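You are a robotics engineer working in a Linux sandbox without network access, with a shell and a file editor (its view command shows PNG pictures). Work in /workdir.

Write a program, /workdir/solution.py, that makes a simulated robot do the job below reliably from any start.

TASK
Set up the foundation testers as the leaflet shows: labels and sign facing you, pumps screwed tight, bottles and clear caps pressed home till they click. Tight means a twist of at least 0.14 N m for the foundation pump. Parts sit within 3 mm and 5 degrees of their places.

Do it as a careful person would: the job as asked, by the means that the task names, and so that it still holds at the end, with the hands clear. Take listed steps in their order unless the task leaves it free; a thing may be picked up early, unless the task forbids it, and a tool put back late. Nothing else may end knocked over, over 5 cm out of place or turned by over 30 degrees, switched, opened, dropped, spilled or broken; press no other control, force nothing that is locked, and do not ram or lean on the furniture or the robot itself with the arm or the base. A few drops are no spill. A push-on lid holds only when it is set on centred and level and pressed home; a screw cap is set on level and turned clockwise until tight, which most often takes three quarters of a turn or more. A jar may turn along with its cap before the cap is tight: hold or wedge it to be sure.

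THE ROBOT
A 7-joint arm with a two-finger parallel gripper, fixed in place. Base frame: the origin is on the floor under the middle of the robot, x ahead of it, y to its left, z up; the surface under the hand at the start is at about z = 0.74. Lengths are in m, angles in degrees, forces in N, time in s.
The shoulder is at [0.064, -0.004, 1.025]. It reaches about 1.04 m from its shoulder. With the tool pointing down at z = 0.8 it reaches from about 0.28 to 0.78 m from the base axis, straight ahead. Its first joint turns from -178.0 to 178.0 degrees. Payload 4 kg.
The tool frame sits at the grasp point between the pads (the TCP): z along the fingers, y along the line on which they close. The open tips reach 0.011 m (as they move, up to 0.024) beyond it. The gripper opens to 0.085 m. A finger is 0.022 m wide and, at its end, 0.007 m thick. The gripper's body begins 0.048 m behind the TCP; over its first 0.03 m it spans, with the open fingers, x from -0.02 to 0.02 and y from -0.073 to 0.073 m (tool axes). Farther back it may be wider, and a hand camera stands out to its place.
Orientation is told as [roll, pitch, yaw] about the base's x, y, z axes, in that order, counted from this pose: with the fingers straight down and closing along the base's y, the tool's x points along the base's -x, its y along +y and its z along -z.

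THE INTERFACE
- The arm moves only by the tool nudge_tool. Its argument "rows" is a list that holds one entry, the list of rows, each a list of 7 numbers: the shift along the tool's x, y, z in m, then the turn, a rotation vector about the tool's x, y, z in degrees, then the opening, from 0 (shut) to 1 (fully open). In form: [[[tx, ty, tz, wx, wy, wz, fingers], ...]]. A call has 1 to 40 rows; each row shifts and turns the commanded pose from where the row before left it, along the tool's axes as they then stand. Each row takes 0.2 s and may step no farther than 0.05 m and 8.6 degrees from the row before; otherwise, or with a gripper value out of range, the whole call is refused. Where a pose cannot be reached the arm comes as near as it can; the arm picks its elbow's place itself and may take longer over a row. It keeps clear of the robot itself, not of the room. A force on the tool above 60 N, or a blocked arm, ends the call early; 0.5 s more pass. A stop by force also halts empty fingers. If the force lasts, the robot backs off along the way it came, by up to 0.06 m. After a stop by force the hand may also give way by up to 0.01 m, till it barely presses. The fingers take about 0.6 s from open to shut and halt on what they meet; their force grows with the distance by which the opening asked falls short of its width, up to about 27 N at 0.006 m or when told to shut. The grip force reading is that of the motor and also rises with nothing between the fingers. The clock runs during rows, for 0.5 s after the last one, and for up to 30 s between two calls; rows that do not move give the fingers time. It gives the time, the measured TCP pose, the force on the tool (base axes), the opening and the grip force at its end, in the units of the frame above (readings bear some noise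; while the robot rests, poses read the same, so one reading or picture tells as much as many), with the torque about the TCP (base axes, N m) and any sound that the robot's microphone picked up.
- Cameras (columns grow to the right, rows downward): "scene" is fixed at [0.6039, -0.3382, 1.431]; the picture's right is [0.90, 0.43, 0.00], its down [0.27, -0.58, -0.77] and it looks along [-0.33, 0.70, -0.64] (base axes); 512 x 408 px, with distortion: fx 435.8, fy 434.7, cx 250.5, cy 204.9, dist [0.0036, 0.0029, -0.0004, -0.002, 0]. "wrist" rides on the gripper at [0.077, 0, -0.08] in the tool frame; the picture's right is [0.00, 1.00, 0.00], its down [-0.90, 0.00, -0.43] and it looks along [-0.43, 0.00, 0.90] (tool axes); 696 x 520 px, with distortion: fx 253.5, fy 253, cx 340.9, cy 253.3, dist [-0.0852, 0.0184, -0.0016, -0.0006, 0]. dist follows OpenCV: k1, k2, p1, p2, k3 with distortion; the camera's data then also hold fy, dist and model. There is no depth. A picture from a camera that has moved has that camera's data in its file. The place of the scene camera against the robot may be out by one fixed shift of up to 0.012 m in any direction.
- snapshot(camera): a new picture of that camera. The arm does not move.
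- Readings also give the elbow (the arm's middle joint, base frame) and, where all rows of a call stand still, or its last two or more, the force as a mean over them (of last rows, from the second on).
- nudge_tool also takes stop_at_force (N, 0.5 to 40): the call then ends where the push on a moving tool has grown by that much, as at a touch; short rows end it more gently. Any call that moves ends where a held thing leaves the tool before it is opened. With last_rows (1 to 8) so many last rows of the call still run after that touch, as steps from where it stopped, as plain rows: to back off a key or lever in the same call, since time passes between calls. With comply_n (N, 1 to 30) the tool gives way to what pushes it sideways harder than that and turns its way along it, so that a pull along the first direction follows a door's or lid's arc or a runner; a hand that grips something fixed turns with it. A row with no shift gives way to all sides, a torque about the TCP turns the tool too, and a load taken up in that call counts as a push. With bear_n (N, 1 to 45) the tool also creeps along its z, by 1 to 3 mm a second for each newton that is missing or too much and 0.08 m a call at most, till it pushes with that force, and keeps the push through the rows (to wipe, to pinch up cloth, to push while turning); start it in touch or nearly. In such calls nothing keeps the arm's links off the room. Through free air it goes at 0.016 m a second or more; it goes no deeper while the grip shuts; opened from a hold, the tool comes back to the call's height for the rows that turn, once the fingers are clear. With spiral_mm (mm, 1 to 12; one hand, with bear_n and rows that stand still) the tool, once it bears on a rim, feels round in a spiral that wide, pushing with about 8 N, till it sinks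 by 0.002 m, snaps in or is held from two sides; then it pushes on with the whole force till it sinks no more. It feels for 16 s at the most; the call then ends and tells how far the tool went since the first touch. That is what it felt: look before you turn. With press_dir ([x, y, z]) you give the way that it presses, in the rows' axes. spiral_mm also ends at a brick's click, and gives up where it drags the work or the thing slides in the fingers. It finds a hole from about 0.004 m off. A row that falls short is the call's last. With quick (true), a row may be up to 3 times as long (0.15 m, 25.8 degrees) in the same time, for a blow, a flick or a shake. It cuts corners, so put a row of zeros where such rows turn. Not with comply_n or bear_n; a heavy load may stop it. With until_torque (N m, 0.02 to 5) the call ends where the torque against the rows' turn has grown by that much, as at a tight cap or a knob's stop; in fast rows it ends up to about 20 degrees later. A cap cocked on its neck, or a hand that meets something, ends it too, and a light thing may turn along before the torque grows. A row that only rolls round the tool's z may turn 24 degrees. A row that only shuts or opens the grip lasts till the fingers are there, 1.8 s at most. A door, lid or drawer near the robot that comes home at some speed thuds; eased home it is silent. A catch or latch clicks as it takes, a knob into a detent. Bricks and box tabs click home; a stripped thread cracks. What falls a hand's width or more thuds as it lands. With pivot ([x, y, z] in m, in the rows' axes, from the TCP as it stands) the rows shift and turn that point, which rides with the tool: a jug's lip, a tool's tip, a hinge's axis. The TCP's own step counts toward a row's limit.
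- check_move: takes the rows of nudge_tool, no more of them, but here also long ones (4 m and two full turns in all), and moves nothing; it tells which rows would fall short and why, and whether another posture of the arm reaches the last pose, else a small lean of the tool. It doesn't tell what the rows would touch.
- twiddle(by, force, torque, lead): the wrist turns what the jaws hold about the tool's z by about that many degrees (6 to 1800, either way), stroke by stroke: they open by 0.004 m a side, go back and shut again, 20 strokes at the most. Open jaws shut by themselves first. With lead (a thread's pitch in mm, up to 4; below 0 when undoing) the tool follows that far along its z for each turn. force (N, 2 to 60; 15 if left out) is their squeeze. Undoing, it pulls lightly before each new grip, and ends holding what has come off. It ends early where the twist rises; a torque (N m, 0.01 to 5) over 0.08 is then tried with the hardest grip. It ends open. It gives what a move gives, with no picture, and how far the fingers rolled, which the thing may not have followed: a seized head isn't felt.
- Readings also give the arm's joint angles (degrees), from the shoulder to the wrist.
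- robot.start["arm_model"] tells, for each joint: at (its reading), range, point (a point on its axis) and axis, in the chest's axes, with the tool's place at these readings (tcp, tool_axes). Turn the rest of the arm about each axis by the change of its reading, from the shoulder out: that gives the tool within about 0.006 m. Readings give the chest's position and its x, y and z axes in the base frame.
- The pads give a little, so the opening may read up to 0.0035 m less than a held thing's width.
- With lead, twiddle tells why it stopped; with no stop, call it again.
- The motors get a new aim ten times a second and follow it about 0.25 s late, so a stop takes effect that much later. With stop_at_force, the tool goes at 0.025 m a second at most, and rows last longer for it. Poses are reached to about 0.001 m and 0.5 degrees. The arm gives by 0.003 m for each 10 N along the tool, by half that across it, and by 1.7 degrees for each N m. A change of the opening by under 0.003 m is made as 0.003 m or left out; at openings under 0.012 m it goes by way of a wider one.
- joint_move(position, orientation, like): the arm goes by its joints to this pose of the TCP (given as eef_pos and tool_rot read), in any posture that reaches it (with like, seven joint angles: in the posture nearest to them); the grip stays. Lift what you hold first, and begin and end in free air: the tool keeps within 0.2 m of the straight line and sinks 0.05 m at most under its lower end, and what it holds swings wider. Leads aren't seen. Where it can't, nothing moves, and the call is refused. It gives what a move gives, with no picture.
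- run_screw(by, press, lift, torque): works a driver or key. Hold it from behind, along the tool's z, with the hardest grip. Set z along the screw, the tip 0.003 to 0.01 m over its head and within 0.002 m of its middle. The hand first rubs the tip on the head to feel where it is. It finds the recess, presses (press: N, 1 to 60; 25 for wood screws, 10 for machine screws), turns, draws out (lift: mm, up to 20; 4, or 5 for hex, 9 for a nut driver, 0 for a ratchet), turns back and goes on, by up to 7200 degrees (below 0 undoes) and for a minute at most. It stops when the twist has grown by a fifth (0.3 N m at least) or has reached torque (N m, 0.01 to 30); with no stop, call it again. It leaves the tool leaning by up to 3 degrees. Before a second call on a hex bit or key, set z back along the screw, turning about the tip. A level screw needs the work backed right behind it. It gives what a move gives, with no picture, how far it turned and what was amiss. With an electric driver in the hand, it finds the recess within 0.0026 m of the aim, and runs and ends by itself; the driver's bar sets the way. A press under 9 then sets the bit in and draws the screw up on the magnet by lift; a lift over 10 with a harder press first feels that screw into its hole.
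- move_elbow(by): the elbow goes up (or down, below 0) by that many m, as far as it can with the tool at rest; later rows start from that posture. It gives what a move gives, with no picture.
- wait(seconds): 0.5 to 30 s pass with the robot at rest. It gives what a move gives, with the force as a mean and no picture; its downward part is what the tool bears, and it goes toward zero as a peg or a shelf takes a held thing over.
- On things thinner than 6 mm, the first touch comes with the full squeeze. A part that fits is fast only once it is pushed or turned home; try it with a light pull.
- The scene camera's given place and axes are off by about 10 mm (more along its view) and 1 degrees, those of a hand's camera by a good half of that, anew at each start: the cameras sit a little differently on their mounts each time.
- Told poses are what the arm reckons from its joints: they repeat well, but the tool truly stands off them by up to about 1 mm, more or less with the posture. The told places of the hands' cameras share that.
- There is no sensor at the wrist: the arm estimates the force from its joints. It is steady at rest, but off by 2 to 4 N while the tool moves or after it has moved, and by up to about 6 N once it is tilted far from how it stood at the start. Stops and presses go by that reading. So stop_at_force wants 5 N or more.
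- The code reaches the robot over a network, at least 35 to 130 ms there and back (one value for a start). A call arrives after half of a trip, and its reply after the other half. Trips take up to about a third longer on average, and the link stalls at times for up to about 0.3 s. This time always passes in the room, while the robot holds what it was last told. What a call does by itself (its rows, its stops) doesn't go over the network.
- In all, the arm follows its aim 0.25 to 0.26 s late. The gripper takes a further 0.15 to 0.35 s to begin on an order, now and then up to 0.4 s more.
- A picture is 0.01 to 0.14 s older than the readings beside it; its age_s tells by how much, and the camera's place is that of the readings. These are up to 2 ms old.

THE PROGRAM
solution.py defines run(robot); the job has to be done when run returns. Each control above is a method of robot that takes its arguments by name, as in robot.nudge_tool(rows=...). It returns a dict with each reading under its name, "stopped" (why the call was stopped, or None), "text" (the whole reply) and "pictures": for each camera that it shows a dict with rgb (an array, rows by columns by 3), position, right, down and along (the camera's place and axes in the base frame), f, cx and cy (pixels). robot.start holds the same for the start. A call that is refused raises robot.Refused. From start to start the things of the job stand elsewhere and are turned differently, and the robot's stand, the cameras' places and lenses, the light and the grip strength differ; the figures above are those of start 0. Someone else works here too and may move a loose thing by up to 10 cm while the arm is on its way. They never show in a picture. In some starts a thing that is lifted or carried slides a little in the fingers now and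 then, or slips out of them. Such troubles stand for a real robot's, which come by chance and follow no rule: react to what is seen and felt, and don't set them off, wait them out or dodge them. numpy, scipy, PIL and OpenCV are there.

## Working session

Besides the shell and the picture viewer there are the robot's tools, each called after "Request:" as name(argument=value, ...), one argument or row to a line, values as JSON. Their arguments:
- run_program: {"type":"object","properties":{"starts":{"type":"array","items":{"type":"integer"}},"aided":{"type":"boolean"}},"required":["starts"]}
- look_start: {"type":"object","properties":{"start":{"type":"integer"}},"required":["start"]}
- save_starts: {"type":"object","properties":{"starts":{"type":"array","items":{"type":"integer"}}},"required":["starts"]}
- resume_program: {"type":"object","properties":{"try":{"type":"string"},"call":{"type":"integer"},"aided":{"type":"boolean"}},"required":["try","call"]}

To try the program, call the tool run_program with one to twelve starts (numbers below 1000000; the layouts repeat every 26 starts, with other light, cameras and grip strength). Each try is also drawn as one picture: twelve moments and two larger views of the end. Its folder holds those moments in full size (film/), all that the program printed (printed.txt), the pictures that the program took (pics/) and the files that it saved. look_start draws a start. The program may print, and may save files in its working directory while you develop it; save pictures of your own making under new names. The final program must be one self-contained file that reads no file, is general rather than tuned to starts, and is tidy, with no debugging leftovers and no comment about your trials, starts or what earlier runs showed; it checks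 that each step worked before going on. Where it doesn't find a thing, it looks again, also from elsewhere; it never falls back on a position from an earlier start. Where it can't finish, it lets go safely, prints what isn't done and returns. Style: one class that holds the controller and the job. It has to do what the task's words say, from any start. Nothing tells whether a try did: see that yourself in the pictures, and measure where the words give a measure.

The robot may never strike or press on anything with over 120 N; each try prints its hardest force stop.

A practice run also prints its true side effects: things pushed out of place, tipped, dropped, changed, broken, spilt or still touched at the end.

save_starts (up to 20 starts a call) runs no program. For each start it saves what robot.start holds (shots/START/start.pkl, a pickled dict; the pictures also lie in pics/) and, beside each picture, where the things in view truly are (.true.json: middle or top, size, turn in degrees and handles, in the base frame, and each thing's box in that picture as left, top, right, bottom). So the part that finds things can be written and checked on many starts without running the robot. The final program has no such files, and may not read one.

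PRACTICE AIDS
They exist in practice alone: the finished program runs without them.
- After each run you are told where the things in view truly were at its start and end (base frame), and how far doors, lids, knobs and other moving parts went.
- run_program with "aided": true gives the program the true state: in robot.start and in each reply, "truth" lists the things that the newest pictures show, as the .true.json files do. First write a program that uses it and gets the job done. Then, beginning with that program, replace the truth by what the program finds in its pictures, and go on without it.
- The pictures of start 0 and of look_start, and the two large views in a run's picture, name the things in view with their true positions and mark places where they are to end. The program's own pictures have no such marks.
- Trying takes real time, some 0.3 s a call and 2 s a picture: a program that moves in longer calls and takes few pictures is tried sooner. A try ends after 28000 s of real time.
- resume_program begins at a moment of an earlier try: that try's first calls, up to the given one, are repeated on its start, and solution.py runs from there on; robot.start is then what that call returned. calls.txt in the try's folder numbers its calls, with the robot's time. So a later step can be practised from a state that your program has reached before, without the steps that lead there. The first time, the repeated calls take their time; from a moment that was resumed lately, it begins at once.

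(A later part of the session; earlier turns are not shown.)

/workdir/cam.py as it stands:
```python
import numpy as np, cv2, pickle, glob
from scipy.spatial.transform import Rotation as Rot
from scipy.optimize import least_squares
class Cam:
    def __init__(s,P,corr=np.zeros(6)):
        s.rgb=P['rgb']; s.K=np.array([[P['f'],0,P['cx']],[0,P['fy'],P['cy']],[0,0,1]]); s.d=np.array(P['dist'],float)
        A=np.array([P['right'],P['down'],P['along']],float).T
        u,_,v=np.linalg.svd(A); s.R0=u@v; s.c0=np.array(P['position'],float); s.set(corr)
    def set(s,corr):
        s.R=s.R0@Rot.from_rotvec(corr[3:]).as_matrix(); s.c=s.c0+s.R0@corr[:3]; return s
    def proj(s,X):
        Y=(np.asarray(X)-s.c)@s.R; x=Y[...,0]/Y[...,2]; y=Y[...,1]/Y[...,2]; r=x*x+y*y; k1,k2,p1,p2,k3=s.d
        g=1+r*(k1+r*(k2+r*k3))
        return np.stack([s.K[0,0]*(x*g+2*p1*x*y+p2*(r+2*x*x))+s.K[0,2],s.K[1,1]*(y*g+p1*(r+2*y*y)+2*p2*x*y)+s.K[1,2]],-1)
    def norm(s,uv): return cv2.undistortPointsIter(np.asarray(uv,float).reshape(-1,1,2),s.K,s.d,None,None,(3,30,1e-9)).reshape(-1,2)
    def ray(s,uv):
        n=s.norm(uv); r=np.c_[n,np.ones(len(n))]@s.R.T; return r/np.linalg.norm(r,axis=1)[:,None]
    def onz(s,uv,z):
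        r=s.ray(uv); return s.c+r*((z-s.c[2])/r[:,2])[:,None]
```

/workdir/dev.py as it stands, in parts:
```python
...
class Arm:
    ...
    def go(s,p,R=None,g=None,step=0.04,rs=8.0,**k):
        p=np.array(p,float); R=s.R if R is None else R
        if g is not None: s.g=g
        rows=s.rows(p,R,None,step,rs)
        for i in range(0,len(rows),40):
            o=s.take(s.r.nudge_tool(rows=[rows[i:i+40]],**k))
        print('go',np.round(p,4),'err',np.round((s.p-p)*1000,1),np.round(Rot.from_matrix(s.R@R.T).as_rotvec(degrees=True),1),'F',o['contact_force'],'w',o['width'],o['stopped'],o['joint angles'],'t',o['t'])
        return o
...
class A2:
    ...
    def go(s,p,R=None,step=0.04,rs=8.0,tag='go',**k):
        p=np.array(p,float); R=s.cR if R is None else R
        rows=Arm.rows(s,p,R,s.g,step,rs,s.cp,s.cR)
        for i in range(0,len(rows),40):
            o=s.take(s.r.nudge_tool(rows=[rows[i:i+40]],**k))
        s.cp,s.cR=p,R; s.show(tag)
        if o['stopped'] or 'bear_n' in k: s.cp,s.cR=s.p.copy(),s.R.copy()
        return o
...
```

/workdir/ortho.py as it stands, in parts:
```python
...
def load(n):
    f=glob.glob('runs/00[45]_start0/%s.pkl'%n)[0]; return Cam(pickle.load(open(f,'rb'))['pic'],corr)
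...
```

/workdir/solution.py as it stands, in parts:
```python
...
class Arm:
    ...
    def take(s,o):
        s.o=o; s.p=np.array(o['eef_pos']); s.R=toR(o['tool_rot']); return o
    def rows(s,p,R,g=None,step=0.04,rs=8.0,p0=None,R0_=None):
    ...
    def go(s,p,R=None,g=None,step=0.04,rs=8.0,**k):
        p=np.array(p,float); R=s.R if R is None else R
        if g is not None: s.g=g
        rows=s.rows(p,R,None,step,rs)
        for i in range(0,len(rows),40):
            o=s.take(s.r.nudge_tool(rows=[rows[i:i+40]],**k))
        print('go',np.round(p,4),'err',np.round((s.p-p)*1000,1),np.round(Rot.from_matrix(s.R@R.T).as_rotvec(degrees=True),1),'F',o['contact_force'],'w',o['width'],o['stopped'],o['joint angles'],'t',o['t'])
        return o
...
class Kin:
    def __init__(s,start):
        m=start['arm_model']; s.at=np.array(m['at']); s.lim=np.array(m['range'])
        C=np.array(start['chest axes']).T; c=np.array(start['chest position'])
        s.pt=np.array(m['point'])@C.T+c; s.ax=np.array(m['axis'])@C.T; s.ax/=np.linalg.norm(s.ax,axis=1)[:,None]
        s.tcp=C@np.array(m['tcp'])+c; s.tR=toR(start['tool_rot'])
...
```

```bash
mkdir -p /workdir/src && cd /workdir
cat > src/a_head.py <<'E'
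"""Set up the foundation testers: bottles into the tray, pumps on, clear caps on, sign in."""
from itertools import permutations, product
from types import SimpleNamespace as Record

import cv2
import numpy as np
from scipy.ndimage import gaussian_filter1d, map_coordinates
from scipy.optimize import least_squares
from scipy.spatial.transform import Rotation

TABLE_Z = 0.74
UP = np.array([0.0, 0.0, 1.0])

# The hand. Lengths are in m, angles in degrees.
FINGERS_DOWN = np.diag([-1.0, 1.0, -1.0])
FULL_OPENING = 0.085
TIP = 0.0238                    # how far the nearly shut tips reach beyond the TCP
CAMERA = np.array([0.077, 0.0, -0.08])
JOINT_AXES = ((2, 1), (1, 1), (2, -1), (1, 1), (2, -1), (1, 1), (2, -1))
ELBOW_SWINGS = (0, -20, 20, -40, 40, -60, 60)

# Each thing is a stack of pieces on its own z: (from, to, half x, half y); half y None is round.
SHAPES = {
    "bottle": ((0, 0.0665, 0.018, 0.018), (0.0665, 0.081, 0.009, None)),
    "pump": ((0, 0.043, 0.002, None), (0.043, 0.053, 0.004, None),
             (0.053, 0.073, 0.013, None), (0.073, 0.090, 0.0083, None)),
    "cap": ((0, 0.041, 0.016, None),),
    "tray": ((0, 0.030, 0.0428, 0.1047),),
    "rack": ((0, 0.062, 0.085, 0.030),),
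    "rest": ((0, 0.026, 0.026, 0.090),),
    "sign": ((0, 0.160, 0.0015, 0.080),),
}
RADIUS = {"bottle": 0.018, "pump": 0.013, "cap": 0.016}
LENGTH = {"bottle": 0.081, "pump": 0.090, "cap": 0.041}
COLLAR = 0.053                  # the collar's lower rim above the end of the dip tube

# The tray's frame: origin under its middle, x away from the robot, y to the left.
POCKETS = {"ivory": (-0.011, 0.066), "honey": (-0.011, 0.0), "mocha": (-0.011, -0.066)}
SLOT_X = 0.031


def turn(axis, degrees):
    """Rotation matrices about x, y or z (0, 1, 2), for one angle or an array of them."""
    angle = np.radians(degrees)
    i, j = (axis + 1) % 3, (axis + 2) % 3
    matrix = np.zeros(np.shape(angle) + (3, 3))
    matrix[..., axis, axis] = 1
    matrix[..., i, i] = matrix[..., j, j] = np.cos(angle)
    matrix[..., j, i] = np.sin(angle)
    matrix[..., i, j] = -np.sin(angle)
    return matrix


def apply(matrix, vector):
    return np.einsum("...ij,...j->...i", matrix, vector)


def unit(vector):
    return vector / np.maximum(np.linalg.norm(vector, axis=-1, keepdims=True), 1e-12)


def wrap(degrees, period=360):
    return (degrees + period / 2) % period - period / 2


def bearing(vector):
    return np.degrees(np.arctan2(vector[..., 1], vector[..., 0]))


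def angle_between(first, second):
    return np.degrees(Rotation.from_matrix(first.T @ second).magnitude())


def lying(heading):
    """The axes of a part that lies with its top toward this heading: x is then down."""
    return turn(2, heading) @ turn(1, 90)


def thing(kind, pos, rot, shape=None):
    return Record(kind=kind, pos=np.array(pos, float), rot=rot, shape=shape or SHAPES[kind])


def middle(item):
    return item.pos + item.rot[:, 2] * item.shape[-1][1] / 2


def distance_to(item, points):
    """The signed distance of points from a thing's surface."""
    local = (points - item.pos) @ item.rot
    nearest = np.inf
    for low, high, half_x, half_y in item.shape:
        along = np.abs(local[..., 2] - (low + high) / 2) - (high - low) / 2
        if half_y is None:
            sides = [np.hypot(local[..., 0], local[..., 1]) - half_x, along]
        else:
            sides = [np.abs(local[..., 0]) - half_x, np.abs(local[..., 1]) - half_y, along]
        outside = np.sqrt(sum(np.maximum(side, 0) ** 2 for side in sides))
        nearest = np.minimum(nearest, outside + np.minimum(np.maximum.reduce(sides), 0))
    return nearest


def corners(piece, count=24):
    """Points whose convex hull is one piece of a thing, in the thing's frame."""
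    low, high, half_x, half_y = piece
    if half_y is None:
        angles = np.arange(count) * 2 * np.pi / count
        ring = half_x * np.c_[np.cos(angles), np.sin(angles)]
    else:
        ring = np.array([(1, 1), (-1, 1), (-1, -1), (1, -1)]) * (half_x, half_y)
    return np.array([(x, y, z) for z in (low, high) for x, y in ring])


def hand_balls(opening):
    """Balls (x, y, z, radius) in the tool frame that cover the fingers, and the rest of the hand."""
    half = opening / 2
    tip = np.sqrt(0.05715 ** 2 - (half - 0.0049) ** 2) - 0.032
    pad = [(x, half + 0.004, tip - z, 0.004)
           for x in (-0.007, 0, 0.007) for z in (0.004, 0.010, 0.016, 0.022, 0.028, 0.034)]
    pad += [(x, half + y, tip - z, 0) for x in (-0.011, 0.011) for y in (0, 0.0075) for z in (0, 0.012)]
    links = [(x, half + y, tip - z, 0.008) for x in (-0.008, 0.008)
             for y, z in ((0.009, 0.044), (0.017, 0.048), (0.025, 0.052))]
    links += [(0, (half + 0.085) / 2, tip - 0.068, 0.014), (0, 0.06, -0.08, 0.016)]
    links += [(x, (half + 0.021) / 2, (tip - 0.122) / 2, 0.008) for x in (-0.012, 0.012)]
    side = np.array(pad + links)
    body = [(0, y, -0.069, 0.022) for y in (-0.025, 0, 0.025)]
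    body += [(0, 0, -0.108, 0.044), (0, 0, -0.135, 0.046), (0, 0, -0.31, 0.065)]
    body += [(0, 0, z, 0.052) for z in (-0.17, -0.205, -0.24, -0.275)]
    body += [(0.08, y, -0.09, 0.028) for y in (-0.01, 0.01)] + [(0.055, 0, -0.11, 0.025)]
    body += [(0.062, y, -0.16, 0.028) for y in (-0.03, 0, 0.03)]
    return np.vstack([side, side * (1, -1, 1, 1)]), np.array(body)

E
cat > src/c_motion.py <<'E'

class Setback(Exception):
    """A step that did not work and may be tried anew."""

E
cat > src/c_motion.py <<'E'

class TesterJob:
    """The arm's controller, what it knows of the table, and the job."""

    def __init__(self, robot):
        self.robot = robot
        self.take_reading(robot.start)
        self.aim_pos, self.aim_rot = self.pos.copy(), self.rot.copy()
        self.opening = FULL_OPENING
        self.learn_arm(robot.start)
        self.mount_error = np.zeros(6)
        self.tray = self.rack = self.rest = self.sign = None
        self.surroundings = []
        self.loose = []
        self.fitted = []
        self.load = None

    # ---------------------------------------------------------------- kinematics

    def learn_arm(self, start):
        """Fold the arm's model back to zero angles, where its axes lie along y and z."""
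        model = start["arm_model"]
        self.limits = np.array(model["range"])
        chest_rot, chest = np.array(start["chest axes"]).T, np.array(start["chest position"])
        points = np.array(model["point"] + [model["tcp"]]) @ chest_rot.T + chest
        self.root = points[0]
        self.links = []
        rot = np.eye(3)
        for joint, (axis, sense) in enumerate(JOINT_AXES):
            rot = rot @ turn(axis, sense * model["at"][joint])
            self.links.append(rot.T @ (points[joint + 1] - points[joint]))
        self.flange = rot.T @ self.rot

    def forward(self, angles):
        """The tool's position and axes, and the joints' places, for joint angles (..., 7)."""
        rot = np.eye(3)
        places = [np.broadcast_to(self.root, angles.shape[:-1] + (3,))]
        for joint, (axis, sense) in enumerate(JOINT_AXES):
            rot = rot @ turn(axis, sense * angles[..., joint])
            places.append(places[-1] + rot @ self.links[joint])
        return places[-1], rot @ self.flange, places

    def inverse(self, pos, rot):
        """Joint angles (..., postures, 7) for tool poses; NaN where a posture cannot reach."""
        links = self.links
        hand = (rot @ self.flange.T)[..., None, :, :]
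        wrist = pos[..., None, :] - hand @ (links[5] + links[6]) - self.root - links[0] * UP
        swing = np.array(ELBOW_SWINGS, float)
        upper, lower = links[1] + links[2], links[3] + links[4]
        offset = links[0][1]
        sideways = offset + upper[1] + lower[1]
        lengths = np.hypot(upper[0], upper[2]), np.hypot(lower[0], lower[2])
        skew = np.degrees(np.arctan2(lower[0], lower[2]) - np.arctan2(upper[0], upper[2]))
        with np.errstate(invalid="ignore"):
            for _ in range(2):
                span = (wrist ** 2).sum(-1) + offset ** 2 - 2 * offset * sideways - (upper[1] + lower[1]) ** 2
                cosine = (span - lengths[0] ** 2 - lengths[1] ** 2) / (2 * lengths[0] * lengths[1])
                bend = np.degrees(np.arccos(cosine)) - skew
                arm = apply(turn(2, -swing), upper + turn(1, bend) @ lower)
                sideways = offset + arm[..., 1]
            ahead = np.sqrt(wrist[..., 0] ** 2 + wrist[..., 1] ** 2 - sideways ** 2)
            slew = bearing(wrist) - np.degrees(np.arctan2(sideways, ahead))
            lift = np.degrees(np.arctan2(ahead, wrist[..., 2]) - np.arctan2(arm[..., 0], arm[..., 2]))
            forearm = turn(2, slew) @ turn(1, lift) @ turn(2, -swing) @ turn(1, bend)
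            left = np.swapaxes(forearm, -1, -2) @ hand
            roll = -bearing(left[..., :, 2])
            pitch = np.degrees(np.arccos(np.clip(left[..., 2, 2], -1, 1)))
            spin = -np.degrees(np.arctan2(left[..., 2, 1], -left[..., 2, 0]))
            angles = np.stack([slew, lift, swing + 0 * slew, bend, roll, pitch, spin], -1)
            flipped = angles * (1, 1, 1, 1, 1, -1, 1) + (0, 0, 0, 0, 180, 0, 180)
            return wrap(np.concatenate([angles, flipped], -2))

    def strain(self, angles):
        """How awkward postures are: near a joint's limit, a straight wrist or a swung elbow."""
        room = np.minimum(angles - self.limits[:, 0], self.limits[:, 1] - angles)
        least = np.array([10, 6, 10, 5, 10, 5, 10])
        cost = (np.clip(1 - (room - least) / 20, 0, 1) ** 2).sum(-1) * 2
        cost += 3 * np.clip(1 - np.abs(angles[..., 5]) / 25, 0, 1)
        cost += 3 * np.clip(1 - (angles[..., 3] - 12) / 20, 0, 1)
        cost += np.abs(angles[..., 2]) / 50 + np.abs(angles[..., 4]) / 200
        return np.where((room > least).all(-1) & (angles[..., 3] > 12), cost, np.inf)

    # ---------------------------------------------------------------- keeping clear

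    def obstacles(self, *leaving_out):
        items = [self.tray, self.rack, self.rest, self.sign] + self.surroundings + self.loose + self.fitted
        skipped = leaving_out + (self.load and self.load.item,)
        return [item for item in items if item is not None and not any(item is other for other in skipped)]

    @staticmethod
    def gap(centres, radii, obstacles):
        """The least distance from the obstacles of each set of balls (sets, balls, 3)."""
        least = np.full(len(centres), 0.05)
        low, high = (centres - radii[:, None]).min(1), (centres + radii[:, None]).max(1)
        for item in obstacles:
            hull = np.vstack([corners(piece, 8) for piece in item.shape]) @ item.rot.T + item.pos
            near = ((low < hull.max(0) + 0.05) & (high > hull.min(0) - 0.05)).all(1)
            if near.any():
                least[near] = np.minimum(least[near], (distance_to(item, centres[near]) - radii).min(1))
        return least

    def ball_gap(self, pos, rot, balls, obstacles, floor=0.0):
        """The gap that balls which ride with the tool leave to the obstacles and the table."""
        centres = pos[:, None] + np.einsum("nij,bj->nbi", rot, balls[:, :3])
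        height = (centres[..., 2] - balls[:, 3]).min(1) - TABLE_Z
        return np.minimum(self.gap(centres, balls[:, 3], obstacles), height + floor)

    def arm_gap(self, angles, obstacles):
        places = self.forward(angles)[2]
        shares = np.linspace(0, 1, 6)[:, None]
        centres = places[3][:, None] * shares + places[5][:, None] * (1 - shares)
        height = centres[..., 2].min(1) - 0.055 - TABLE_Z
        return np.minimum(self.gap(centres, np.full(6, 0.055), obstacles), height)

    @staticmethod
    def load_balls(load):
        """Balls in the tool frame that cover a held thing."""
        balls = []
        for low, high, half_x, half_y in load.item.shape:
            radius = max(0.01, half_x * (1.4 if half_y else 1))
            reach = max(0, (half_y or 0) - radius)
            balls += [(0, y, z, radius) for z in np.linspace(low + 0.004, high - 0.004, 5)
                      for y in np.unique(np.linspace(-reach, reach, 9))]
        balls = np.array(balls)
        return np.c_[balls[:, :3] @ load.rot.T + load.pos, balls[:, 3]]

    def rate(self, pos, rot, rises, opening, obstacles, worked_on=()):
        """Rate tool poses that are reached straight from above, by way of these heights.

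        Gives each pose's cost (inf if it cannot be done) and the posture at its highest point.
        What is worked on may lie between the fingers, but must stay clear of the hand's body.
        """
        path = pos[:, None] + np.multiply.outer(rises, UP)
        angles = self.inverse(path[:, [0, -1]], rot[:, None])
        with np.errstate(invalid="ignore"):
            costs = self.strain(angles).max(1) + np.abs(angles[:, 1] - self.angles).max(-1) / 400
            costs[~(np.abs(angles[:, 0] - angles[:, 1]).max(-1) < 40)] = np.inf
        best = costs.argmin(1)
        index = np.arange(len(pos))
        cost, angles = costs[index, best], angles[index, :, best]
        fingers, body = hand_balls(opening)
        gap = np.full(len(pos), 0.05)
        for step in range(len(rises)):
            live = np.isfinite(cost) & (gap > 0.001)
            if live.any():
                at = path[live, step], rot[live]
                gap[live] = np.minimum.reduce([
                    gap[live], self.ball_gap(*at, fingers, obstacles, floor=0.02),
                    self.ball_gap(*at, body, obstacles + list(worked_on)) + 0.002])
        live = np.isfinite(cost) & (gap > 0.001)
        if live.any():
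            gap[live] = np.minimum(gap[live], self.arm_gap(angles[live, 0], obstacles) - 0.01)
        cost = cost + 6 * np.clip(1 - gap / 0.012, 0, 1) ** 2
        return np.where(gap > 0.001, cost, np.inf), angles[:, 1]

    # ---------------------------------------------------------------- moving

    def take_reading(self, reply):
        self.reply = reply
        self.pos = np.array(reply["eef_pos"])
        self.rot = Rotation.from_euler("xyz", reply["tool_rot"], degrees=True).as_matrix() @ FINGERS_DOWN
        self.angles = np.array(reply["joint angles"])
        self.width = reply["width"]
        self.force = np.array(reply["contact_force"])
        return reply

    def send(self, rows, **options):
        """Run rows; after a stop or a press the aim is where the tool stands."""
        rows = [[float(value) for value in row] + [self.opening / FULL_OPENING] for row in rows]
        for first in range(0, len(rows), 40):
            reply = self.take_reading(self.robot.nudge_tool(rows=[rows[first:first + 40]], **options))
            if reply["stopped"] or "bear_n" in options:
                self.aim_pos, self.aim_rot = self.pos.copy(), self.rot.copy()
                break
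        return reply

    def move(self, pos, rot=None, step=0.03, **options):
        """Go in a straight line."""
        rot = self.aim_rot if rot is None else rot
        twist = Rotation.from_matrix(self.aim_rot.T @ rot).as_rotvec(degrees=True)
        shift = pos - self.aim_pos
        count = int(max(1, np.ceil(np.linalg.norm(shift) / step), np.ceil(np.linalg.norm(twist) / 8)))
        rows = []
        for row in range(count):
            axes = self.aim_rot @ Rotation.from_rotvec(twist * row / count, degrees=True).as_matrix()
            rows.append(np.r_[axes.T @ shift, twist] / count)
        self.aim_pos, self.aim_rot = np.array(pos), rot
        return self.send(rows, **options)

    def rise(self, height, **options):
        return self.move(self.aim_pos + height * UP, **options)

    def settle(self, pos, rot=None, within=0.0004):
        """Go to a pose, then take out what the joints' friction leaves over."""
        self.move(pos, rot, step=0.015)
        for _ in range(4):
            miss = (pos - self.pos) * (1, 1, 0)
            if np.linalg.norm(miss) < within or np.linalg.norm(miss) > 0.004:
                break
            self.move(self.aim_pos + 0.7 * miss)

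    def set_opening(self, opening):
        self.opening = float(np.clip(opening, 0, FULL_OPENING))
        self.send([np.zeros(6)] * 2)

    def is_clear(self, waypoints):
        """Whether going by the joints through these postures keeps clear of everything."""
        path = np.vstack([np.linspace(a, b, 2 + int(np.abs(b - a).max() / 3))
                          for a, b in zip(waypoints, waypoints[1:])])
        pos, rot, _ = self.forward(path)
        balls = np.vstack(hand_balls(max(self.opening, self.width)))
        if self.load:
            balls = np.vstack([balls, self.load_balls(self.load)])
        obstacles = self.obstacles()
        gap = np.minimum(self.ball_gap(pos, rot, balls, obstacles), self.arm_gap(path, obstacles))
        from_start, to_end = (np.linalg.norm(pos - pos[end], axis=1) for end in (0, -1))
        wanted = np.minimum.reduce([gap[0] - 0.003 + 0.2 * from_start, gap[-1] - 0.003 + 0.2 * to_end])
        return (gap >= np.minimum(wanted, 0.02)).all()

    def raised(self, angles, height):
        """A posture like this one with the tool higher, drawn in where the reach asks for it."""
        if not height:
            return angles
        pos, rot, _ = self.forward(angles)
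        inward = unit((self.root - pos) * (1, 1, 0))
        for shift in (0, 0.04, -0.04, 0.08):
            options = self.inverse(pos + height * UP + shift * inward, rot)
            change = np.where(np.isfinite(self.strain(options)), np.abs(options - angles).max(-1), np.inf)
            if change.min() < 60:
                return options[change.argmin()]
        return None

    def route(self, goal):
        """Postures that lead from here to the goal posture, as low as is safe."""
        heights = (0, 0.03, 0.06, 0.1, 0.15, 0.2)
        for here, there, between in sorted(product(heights, heights, (0, 0.06, 0.15)), key=sum):
            first, last = self.raised(self.angles, here), self.raised(goal, there)
            if first is None or last is None:
                continue
            halfway = self.raised((first + last) / 2, between)
            if halfway is None:
                continue
            stops = [self.angles] + [first] * (here > 0) + [halfway] * (between > 0) + [last] * (there > 0) + [goal]
            if self.is_clear(stops):
                return stops
        return None

    def travel(self, pos, rot, posture):
        """Go through free air to a pose, ending in the given posture."""
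        stops = self.route(posture)
        if stops is None:
            raise RuntimeError("no clear way for the arm")
        legs = []
        for a, b in zip(stops, stops[1:]):
            count = int(np.ceil(max(np.abs(b - a)[:6].max() / 40, abs(b[6] - a[6]) / 120, 0.01)))
            legs += list(np.linspace(a, b, count + 1)[1:])
        for angles in legs:
            self.aim_pos, self.aim_rot = (pos, rot) if angles is legs[-1] else self.forward(angles)[:2]
            told = Rotation.from_matrix(self.aim_rot @ FINGERS_DOWN).as_euler("xyz", degrees=True)
            try:
                self.take_reading(self.robot.joint_move(
                    position=self.aim_pos.tolist(), orientation=told.tolist(), like=angles.tolist()))
            except self.robot.Refused as refusal:
                self.aim_pos, self.aim_rot = self.pos.copy(), self.rot.copy()
                raise RuntimeError(f"the arm refused a move: {refusal}")
            if self.reply["stopped"]:
                self.aim_pos, self.aim_rot = self.pos.copy(), self.rot.copy()
                raise RuntimeError(f"the arm was stopped on its way: {self.reply['stopped']}")
E
cat > t.py <<'E'
import pickle,time
exec(open('src/a_head.py').read()+open('src/c_motion.py').read())
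for s in (0,1,13):
    d=pickle.load(open(f'shots/{s}/start.pkl','rb'))
    J=TesterJob(Record(start=d)); print(np.round(J.links,4).tolist(),np.round(J.flange,3).tolist(),J.root)
    rng=np.random.default_rng(0); q=rng.uniform([-60,0,0,20,-170,-110,-170],[90,70,0,140,170,110,170],(2000,7)); q[:,2]=rng.choice(ELBOW_SWINGS,2000)
    p,R,_=J.forward(q); t=time.time(); Q=J.inverse(p,R); print(time.time()-t)
    p2,R2,_=J.forward(Q); print(np.nanmax(np.linalg.norm(p2-p[:,None],axis=-1)),np.nanmax(abs(R2-R[:,None])),np.nanpercentile(np.nanmin(abs(wrap(Q-q[:,None])).max(-1),1),[50,90,99]))
    if s==0:
        for a,pp in (([39.6,31.5,-37.1,133.0,-84.1,-57.7,31.8],None),([54.3,25.9,1.4,125.0,75.6,17.9,70.8],[0.4104,0.3107,0.8603]),([56.9,56.2,81.8,83.5,124.6,-86.8,67.8],[0.552,0.17,0.921]),([132.1, 61.8, 100.3, 106.9, 119.7, -90.8, 22.7],[0.108,0.41,0.906])):
            print(J.forward(np.array(a))[0].round(4),pp)
E
python3 t.py
```

```text
[[-0.0, -0.0054, 0.1284], [0.0001, -0.0063, 0.2104], [0.0, 0.0064, 0.2104], [-0.0001, 0.0063, 0.2084], [0.0, 0.0002, 0.106], [0.0, 0.0002, 0.1675], [0.0, -0.0, 0.142]] [[-1.0, -0.0, 0.0], [0.0, -1.0, 0.001], [0.0, 0.001, 1.0]] [0.0601 0.     0.8965]
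0.013680458068847656
0.006807043794655421 1.3222756223285614e-13 [0.60869367 1.37305094 6.48998513]
[0.3887 0.2898 0.8896] None
[0.4105 0.3111 0.8606] [0.4104, 0.3107, 0.8603]
[0.5519 0.1693 0.9219] [0.552, 0.17, 0.921]
[0.1082 0.4091 0.9075] [0.108, 0.41, 0.906]
[[-0.0, -0.0054, 0.1284], [0.0, -0.0064, 0.2104], [-0.0, 0.0064, 0.2103], [-0.0001, 0.0065, 0.2084], [-0.0, 0.0002, 0.1059], [0.0, 0.0002, 0.1675], [0.0001, 0.0, 0.142]] [[-1.0, -0.001, 0.0], [0.001, -1.0, 0.0], [0.0, 0.0, 1.0]] [ 6.000e-02 -7.600e-05  8.966e-01]
0.011207103729248047
0.00683231859621057 1.1655953979783362e-13 [0.61766766 1.38022367 6.21561262]
[[-0.0, -0.0054, 0.1284], [0.0001, -0.0064, 0.2103], [-0.0001, 0.0063, 0.2104], [-0.0001, 0.0064, 0.2085], [-0.0, 0.0003, 0.1059], [-0.0, 0.0002, 0.1675], [-0.0, 0.0, 0.142]] [[-1.0, 0.001, 0.0], [-0.001, -1.0, 0.001], [0.0, 0.001, 1.0]] [0.0601 0.     0.8965]
0.008912324905395508
0.006808452912054304 1.421640583032513e-13 [0.61658353 1.38891016 6.73581279]
```

```bash
cd /workdir && python3 - <<'E'
s=open('src/c_motion.py').read()
s=s.replace("""        upper, lower = links[1] + links[2], links[3] + links[4]
        offset = links[0][1]
""","""        upper, lower = links[1] * (1, 0, 1) + links[2], links[3] + links[4]
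        offset = links[0][1] + links[1][1]
""")
s=s.replace("obstacles, worked_on=()):","obstacles):").replace("        What is worked on may lie between the fingers, but must stay clear of the hand's body.\n","").replace("obstacles + list(worked_on))","obstacles)")
open('src/c_motion.py','w').write(s)
E
python3 t.py | sed -n 3p
cat > src/d_plan.py <<'E'

    # ---------------------------------------------------------------- choosing grips and places

    def at(self, x, y, z=0.0):
        """A point given in the tray's frame."""
        return self.tray.pos + self.tray.rot @ (x, y, z)

    @staticmethod
    def lying_grip(part_pos, part_rot, hold, opening, lean, roll, spin):
        """The tool's poses on lying parts, leaning toward their top, and how deep the tips go."""
        frame = turn(2, bearing(part_rot[..., 2]))
        rot = frame @ turn(0, roll) @ turn(1, lean) @ turn(2, spin) @ FINGERS_DOWN
        point = part_pos + part_rot[..., 2] * hold
        lean, roll = np.radians(lean), np.radians(roll)
        room = point[..., 2] - TABLE_Z - 0.0025 - (opening / 2 + 0.008) * np.abs(np.sin(roll))
        depth = np.minimum((room / np.cos(roll) - 0.011 * np.abs(np.sin(lean))) / np.cos(lean), 0.012)
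        return point + (depth - TIP)[..., None] * rot[..., 2], rot, depth

    def grips(self, part, holds, leans):
        """The ways to take a lying part, best first."""
        found = []
        obstacles = self.obstacles()
        for (hold, width, rolls, extra), slack in product(holds, (0.02, 0.011, 0.006)):
            lean, roll, spin = np.array(list(product(leans, rolls, (0, 180))), float).T
            opening = max(width + slack, 0.013)
            pos, rot, depth = self.lying_grip(part.pos, part.rot, hold, opening, lean, roll, spin)
            cost, postures = self.rate(pos, rot, RISES, opening, obstacles)
            shut = self.ball_gap(pos, rot, hand_balls(width)[0], [part], floor=1.0)
            cost += extra + np.abs(roll) / 12 + np.clip(0.006 - depth, 0, 1) * 300
            for i in np.flatnonzero(np.isfinite(cost) & (depth > 0.0025) & (shut > -0.002)):
                found.append(Record(cost=cost[i], pos=pos[i], rot=rot[i], posture=postures[i], lean=lean[i],
                                    hold=hold, width=width, opening=opening))
        return sorted(found, key=lambda grip: grip.cost)

    def top_grip(self, part, spins, depth=None):
        """The best way to take a standing part from above, with the tool's x at one of these turns."""
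        height, width = TOP_HOLDS[part.kind]
        rot = turn(2, np.array(spins, float)) @ turn(2, 180) @ FINGERS_DOWN
        pos = np.tile(part.pos + (height + TIP) * UP, (len(rot), 1))
        found = []
        for slack in (0.02, 0.011, 0.006):
            cost, postures = self.rate(pos, rot, RISES, width + slack, self.obstacles())
            found += [Record(cost=cost[i], pos=pos[i], rot=rot[i], posture=postures[i], lean=0,
                             hold=height, width=width, opening=width + slack)
                      for i in np.flatnonzero(np.isfinite(cost))]
        return sorted(found, key=lambda grip: grip.cost)

    @staticmethod
    def in_hand(part, pos, rot):
        """Where a part sits in the frame of a tool at this pose."""
        return Record(item=part, pos=rot.T @ (part.pos - pos), rot=rot.T @ part.rot)

    def best_release(self, load, part_pos, part_rot, opening, rises=RISES, extra=0.0):
        """Of these poses for a held part, the one that the hand reaches best, or None."""
        rot = part_rot @ load.rot.T
        pos = part_pos - rot @ load.pos
        cost, postures = self.rate(pos, rot, rises, opening, self.obstacles(load.item))
        cost = cost + extra
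        if not np.isfinite(cost).any():
            return None
        i = cost.argmin()
        return Record(cost=cost[i], pos=pos[i], rot=rot[i], posture=postures[i], opening=opening,
                      part_pos=part_pos[i], part_rot=part_rot[i], hover=rises[-1])

    def stand_release(self, load, width):
        """Where and how to stand a held part on the pump rack."""
        pump = load.item.kind == "pump"
        along = RACK_HOLES if pump else RACK_SPOTS
        top = self.rack.shape[0][1]
        places = [self.rack.pos + self.rack.rot @ (x, 0, top - COLLAR * pump) for x in along]
        places = [place for place in places
                  if all(np.linalg.norm((middle(other) - place)[:2]) > 0.05 for other in self.loose
                         if other is not load.item and middle(other)[2] > TABLE_Z + 0.045)]
        if not places:
            return None
        spins = np.arange(0, 360, 15.0)
        return self.best_release(load, np.repeat(places, len(spins), 0), np.tile(turn(2, spins), (len(places), 1, 1)),
                                 width + 0.018, rises=RISES if pump else RISES[:-1])

    def plan_righting(self, part):
        """A leaning grip on a lying part from which the hand can also stand it up, or None."""
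        best = None
        releases = {}
        for grip in self.grips(part, HOLDS[part.kind][:1], (30, 37, 45, 52, 60)):
            load = self.in_hand(part, grip.pos, grip.rot)
            key = grip.lean, load.rot[0, 2] > 0
            if key not in releases:
                releases[key] = self.stand_release(load, grip.width)
            if releases[key]:
                grip.cost += releases[key].cost + abs(grip.lean - 45) / 20
                if best is None or grip.cost < best.cost:
                    best = grip
        return best

    def open_places(self, part):
        """Lying poses on the open table where a leaning grip on this part would be easy."""
        x, y, heading = np.array(list(product(np.arange(-0.17, -0.07, 0.03), np.arange(-0.15, 0.26, 0.03),
                                              range(0, 360, 20)))).T
        rot = lying(heading)
        centre = self.tray.pos + np.c_[x, y, np.full(len(x), RADIUS[part.kind])] @ self.tray.rot.T
        pos = centre - rot[..., 2] * LENGTH[part.kind] / 2
        obstacles = self.obstacles(part)
        spine = np.c_[np.zeros((5, 2)), np.linspace(0, LENGTH[part.kind], 5), np.full(5, RADIUS[part.kind])]
        room = self.ball_gap(pos, rot, spine, obstacles, floor=1.0)
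        pos, rot, room = pos[room > 0.008], rot[room > 0.008], room[room > 0.008]
        hold, width = HOLDS[part.kind][0][:2]
        grip_pos, grip_rot, _ = self.lying_grip(pos, rot, hold, width + 0.02, 45.0, 0.0, 0.0)
        cost = self.rate(grip_pos, grip_rot, RISES, width + 0.02, obstacles)[0]
        cost += 2 * np.clip(1 - room / 0.03, 0, 1) + 2 * np.linalg.norm(pos - part.pos, axis=1)
        order = [i for i in np.argsort(cost)[:80] if np.isfinite(cost[i])]
        return pos[order], rot[order], cost[order]

    def plan_shift(self, part):
        """A grip on a lying part and a release that lays it down in the open, or None."""
        grips = self.grips(part, HOLDS[part.kind], (0, 12, -12, 25, -25, 37, -37, 50, -50))
        pos, rot, extra = self.open_places(part)
        best = None
        for grip in sorted(grips, key=lambda grip: grip.cost + abs(grip.lean) / 40)[:6 if len(pos) else 0]:
            release = self.best_release(self.in_hand(part, grip.pos, grip.rot), pos, rot, grip.opening, extra=extra)
            if release:
                total = grip.cost + abs(grip.lean) / 40 + release.cost / 2
                if best is None or total < best[0]:
                    best = total, grip, release
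        return best and best[1:]
E
python3 - <<'E'
s=open('/workdir/src/a_head.py').read()
s=s.replace("""SLOT_X = 0.031
""","""SLOT_X = 0.031
RACK_HOLES = (-0.055, 0.0, 0.055)
RACK_SPOTS = (-0.055, -0.028, 0.0, 0.028, 0.055)

# Grips on a lying part: (height on the part, width there, rolls about its axis, cost).
# The first one serves to stand it up, the others only to get it out of a tight spot.
HOLDS = {
    "bottle": ((0.050, 0.036, (0,), 0), (0.033, 0.036, (0, 8, -8), 0), (0.014, 0.036, (0, 8, -8), 1),
               (0.080, 0.018, (0, 15, -15, 28, -28), 3)),
    "pump": ((0.065, 0.026, (0, 10, -10), 0), (0.063, 0.026, (0, 18, -18), 0),
             (0.028, 0.004, (0, 15, -15, 28, -28), 3), (0.086, 0.019, (0, 12, -12, 22, -22), 4)),
    "cap": ((0.026, 0.032, (0, 10, -10), 0), (0.020, 0.032, (0, 12, -12, 22, -22), 0)),
}
# Grips from above on a standing part: (height of the finger tips on the part, width there).
TOP_HOLDS = {"bottle": (0.040, 0.036), "pump": (0.056, 0.026), "cap": (0.018, 0.032)}
RISES = (0, 0.012, 0.028, 0.048, 0.07)
""")
open('/workdir/src/a_head.py','w').write(s)
E
cat > src/z_truth.py <<'E'

def truth_world(J,things,rack=None,flip=()):
    T={t['name']:t for t in things}
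    rk=rack or T['pump rack']; S=turn(2,rk['yaw']+90.)
    J.rack=thing('rack',np.r_[rk['centre'][:2],0.74],S)
    J.tray=thing('tray',J.rack.pos+S@[0.0362,0.2355,0],S)
    sg=T['tester sign']; G=turn(2,sg['yaw']+90.)
    J.sign=thing('sign',np.r_[sg['centre'][:2],0.744],G); J.rest=thing('rest',np.r_[sg['centre'][:2],0.74],G)
    lf=T.get('leaflet'); foot=(S.T@(lf['centre']-J.tray.pos))*[1,1,0]-[0.0965,0,0] if lf else np.array([0.152,0,0])
    J.surroundings=[thing('leaflet',J.at(*foot)+S@turn(1,27.)@[0.05,0,0],S@turn(1,27.),((0,0.30,0.05,0.21),)),
                    thing('next',J.at(0.1,-0.6),S,((0,0.19,0.4,0.2),))]
    J.loose=[]
    for i,t in enumerate(things):
        k={'bottle':'bottle','pump':'pump','cap':'cap'}.get(t['name'].split()[-1])
        if k:
            h=t['yaw']+(-90 if k=='pump' else 0)+(180 if i in flip and k!='bottle' else 0); R=lying(float(h))
            p=thing(k,np.r_[t['centre'][:2],0.74+RADIUS[k]]-R[:,2]*LENGTH[k]/2,R); p.name=t['name']; J.loose.append(p)
E
cat > t.py <<'E'
import pickle,time,json,glob,sys
exec(''.join(open('src/'+f).read() for f in ('a_head.py','c_motion.py','d_plan.py','z_truth.py')))
def alltruth(s):
    T={}
    for c in ('scene','wrist'):
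        for t in json.load(open(f'shots/{s}/pics/000_{c}.true.json'))['things']: T[(t['name'],tuple(t['centre']))]=t
    for f in glob.glob(f'runs/008_start{s}/v*.pkl'):
        for t in pickle.load(open(f,'rb'))['truth']: T[(t['name'],tuple(t['centre']))]=t
    return list(T.values())
for s in range(26):
    T=alltruth(s)
    if not any(t['name']=='pump rack' for t in T): continue
    d=pickle.load(open(f'shots/{s}/start.pkl','rb')); J=TesterJob(Record(start=d)); out=[]; t0=time.time()
    for flip in ((),range(30)):
        truth_world(J,T,flip=flip)
        for p in J.loose:
            if flip and p.kind=='bottle': continue
            g=J.plan_righting(p)
            if g and g.cost<7: out.append('%s:R%d/%.0f'%(p.kind[0],g.lean,g.cost))
            else:
                r=J.plan_shift(p); out.append('%s:S%d,%d/%.0f'%(p.kind[0],r[0].lean,r[0].hold*1000,r[0].cost) if r else p.kind[0]+':NONE'+str(np.round(J.tray.rot.T@(middle(p)-J.tray.pos),3)))
    print(s,' '.join(out),'%.0fs'%(time.time()-t0))
E
python3 t.py
```

```text
0.0009453585117373132 3.0742075551870585e-13 [0.08167619 0.26254199 2.05311874]
0 b:R45/1 p:S0,65/2 c:R37/5 b:R37/1 p:S0,65/4 c:R45/1 b:S0,33/1 p:NONE[-0.042 -0.316  0.013] c:S-25,20/0 p:S-12,28/5 c:R45/3 p:S0,28/4 c:R45/1 p:NONE[-0.042 -0.316  0.013] c:R30/3 3s
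1 b:R30/2 p:S0,65/4 c:R45/1 b:S-12,33/1 p:S0,63/1 c:R45/1 b:R45/2 p:S12,65/5 c:S0,26/0 p:S0,28/4 c:R30/2 p:R45/7 c:S-12,20/1 p:S-25,86/6 c:R45/2 3s
2 b:S0,33/4 p:S0,28/5 c:R45/1 b:R45/2 p:R52/6 c:R30/2 b:R30/2 p:S0,63/0 c:R30/6 p:S0,86/5 c:S-12,26/1 p:S0,65/0 c:R45/2 p:S0,65/0 c:R30/2 3s
6 b:R45/1 p:R52/5 c:S0,20/0 b:S0,33/1 p:R52/5 c:R45/1 b:R30/2 p:S-12,28/3 c:S-12,20/4 p:S0,65/2 c:R30/6 p:R52/5 c:S-12,20/1 p:R52/5 c:R30/5 3s
7 b:R37/3 p:S0,65/4 c:R30/4 b:S0,50/2 p:S0,28/4 c:S0,26/0 b:R30/2 p:R52/7 c:R30/2 p:S0,28/6 c:R37/3 p:S0,65/1 c:R45/2 p:R45/6 c:S0,20/0 3s
9 b:NONE[0.185 0.288 0.018] p:R52/5 c:R37/1 b:R45/2 p:R52/5 c:S0,20/0 b:S0,33/0 p:S0,63/0 c:S-12,20/0 p:S0,63/1 c:R45/1 p:R52/5 c:R37/3 p:R52/5 c:R30/2 3s
13 b:S0,33/4 p:S0,63/1 c:R30/4 b:R37/2 p:S0,65/2 c:R37/2 b:S0,33/1 p:S-12,63/1 c:R30/3 p:S-12,63/2 c:R45/2 p:S0,28/5 c:R30/4 p:R45/6 c:R45/2 3s
14 b:R30/3 p:S0,28/6 c:S-12,20/1 b:R45/3 p:S12,65/4 c:R45/2 b:R45/3 p:S0,28/6 c:R30/3 p:S0,65/2 c:R30/3 p:S-12,65/4 c:R37/2 p:S0,28/8 c:R30/3 3s
15 b:S-12,33/0 p:S-12,63/1 c:R45/2 b:R45/2 p:S12,65/0 c:R45/3 b:S0,33/1 p:R45/6 c:R37/2 p:S0,65/0 c:S0,20/1 p:S-25,65/1 c:S0,20/2 p:S0,28/4 c:R45/1 4s
16 b:S0,50/1 p:R52/5 c:R45/1 b:S-12,33/1 p:S0,86/8 c:R45/2 b:S0,33/1 p:S0,65/3 c:NONE[0.065 0.056 0.016] p:R52/6 c:R30/6 p:S0,28/5 c:S-25,20/1 p:S0,28/6 c:NONE[0.065 0.056 0.016] 3s
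17 b:R45/2 p:S-25,63/0 c:R30/3 b:R37/1 p:S0,65/4 c:R30/3 b:R45/3 p:R45/7 c:R45/1 p:S0,65/0 c:S-12,20/0 p:S-25,65/1 c:R45/1 p:R37/7 c:R30/2 3s
18 b:R30/4 p:S0,28/11 c:R37/1 b:R45/4 p:S0,65/0 c:R30/2 b:S-25,33/1 p:S0,65/0 c:S0,20/1 p:S0,28/10 c:R37/1 p:S0,65/0 c:R60/4 p:S12,65/0 c:R30/3 3s
19 b:S-12,33/1 p:S0,65/1 c:R37/1 b:R45/1 p:R45/6 c:R45/2 b:R45/1 p:S0,65/0 c:S0,26/1 p:S0,28/4 c:R30/3 p:S0,65/2 c:S0,26/0 p:S-25,63/1 c:R30/2 4s
20 b:R45/3 p:S-12,63/0 c:R45/2 b:R30/5 p:S0,63/1 c:S0,26/1 b:R45/4 p:S0,65/2 c:R37/2 p:S12,65/0 c:R30/3 p:S0,65/0 c:S0,20/1 p:S0,28/4 c:S0,20/0 4s
22 b:S0,33/1 p:S12,65/4 c:R37/1 b:R45/1 p:S0,65/8 c:R30/2 b:R60/4 p:R52/6 c:R30/3 p:S0,28/6 c:R30/4 p:S-12,86/6 c:R30/4 p:S0,65/0 c:R30/4 3s
25 b:R45/1 p:R45/6 c:R45/1 b:S0,33/2 p:S-12,28/7 c:S0,26/1 b:R30/4 p:R52/5 c:R45/1 p:S0,65/0 c:R30/4 p:S12,86/9 c:R37/2 p:R37/7 c:R45/1 3s
```

```bash
cd /workdir && python3 - <<'E'
s=open('src/a_head.py').read()
s=s.replace("""    links += [(0, (half + 0.085) / 2, tip - 0.068, 0.014), (0, 0.06, -0.08, 0.016)]
""","""    knuckle = np.array([0.0555 + 0.22 * min(half, 0.03), -0.064 - 0.54 * half])
    outer = np.linspace((half + 0.025, tip - 0.052), knuckle, 6)[1:]
    links += [(x, y, z, 0.009) for x in (-0.006, 0.006) for y, z in outer]
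""")
open('src/a_head.py','w').write(s)
E
cat > t2.py <<'E'
from cam import *
exec(open('src/a_head.py').read())
D=pickle.load(open('runs/004_start0/leaf1.pkl','rb')); c=Cam(D['pic'],np.load('tray0.npy')[7:])
im=cv2.resize((255*(c.rgb[:,:,::-1]/255.)**0.6).astype(np.uint8),None,fx=2,fy=2)
f,b=hand_balls(0.085)
for x,y,z,r in np.vstack([f[:len(f)//2],b[:3]]):
    P=D['p']+D['R']@[x,y,z]; Y=(P-c.c)@c.R
    if Y[2]<0.02: continue
    dirs=Rot.random(200,random_state=0).apply([1,0,0]); uv=c.proj(P+r*dirs)*2+0.5
    cv2.polylines(im,[cv2.convexHull(uv.astype(np.int32))],True,(0,255,0),1 if r else 3)
cv2.imwrite('v/a.png',im[540:,500:])
E
python3 t2.py
```

```text
(no output)
```

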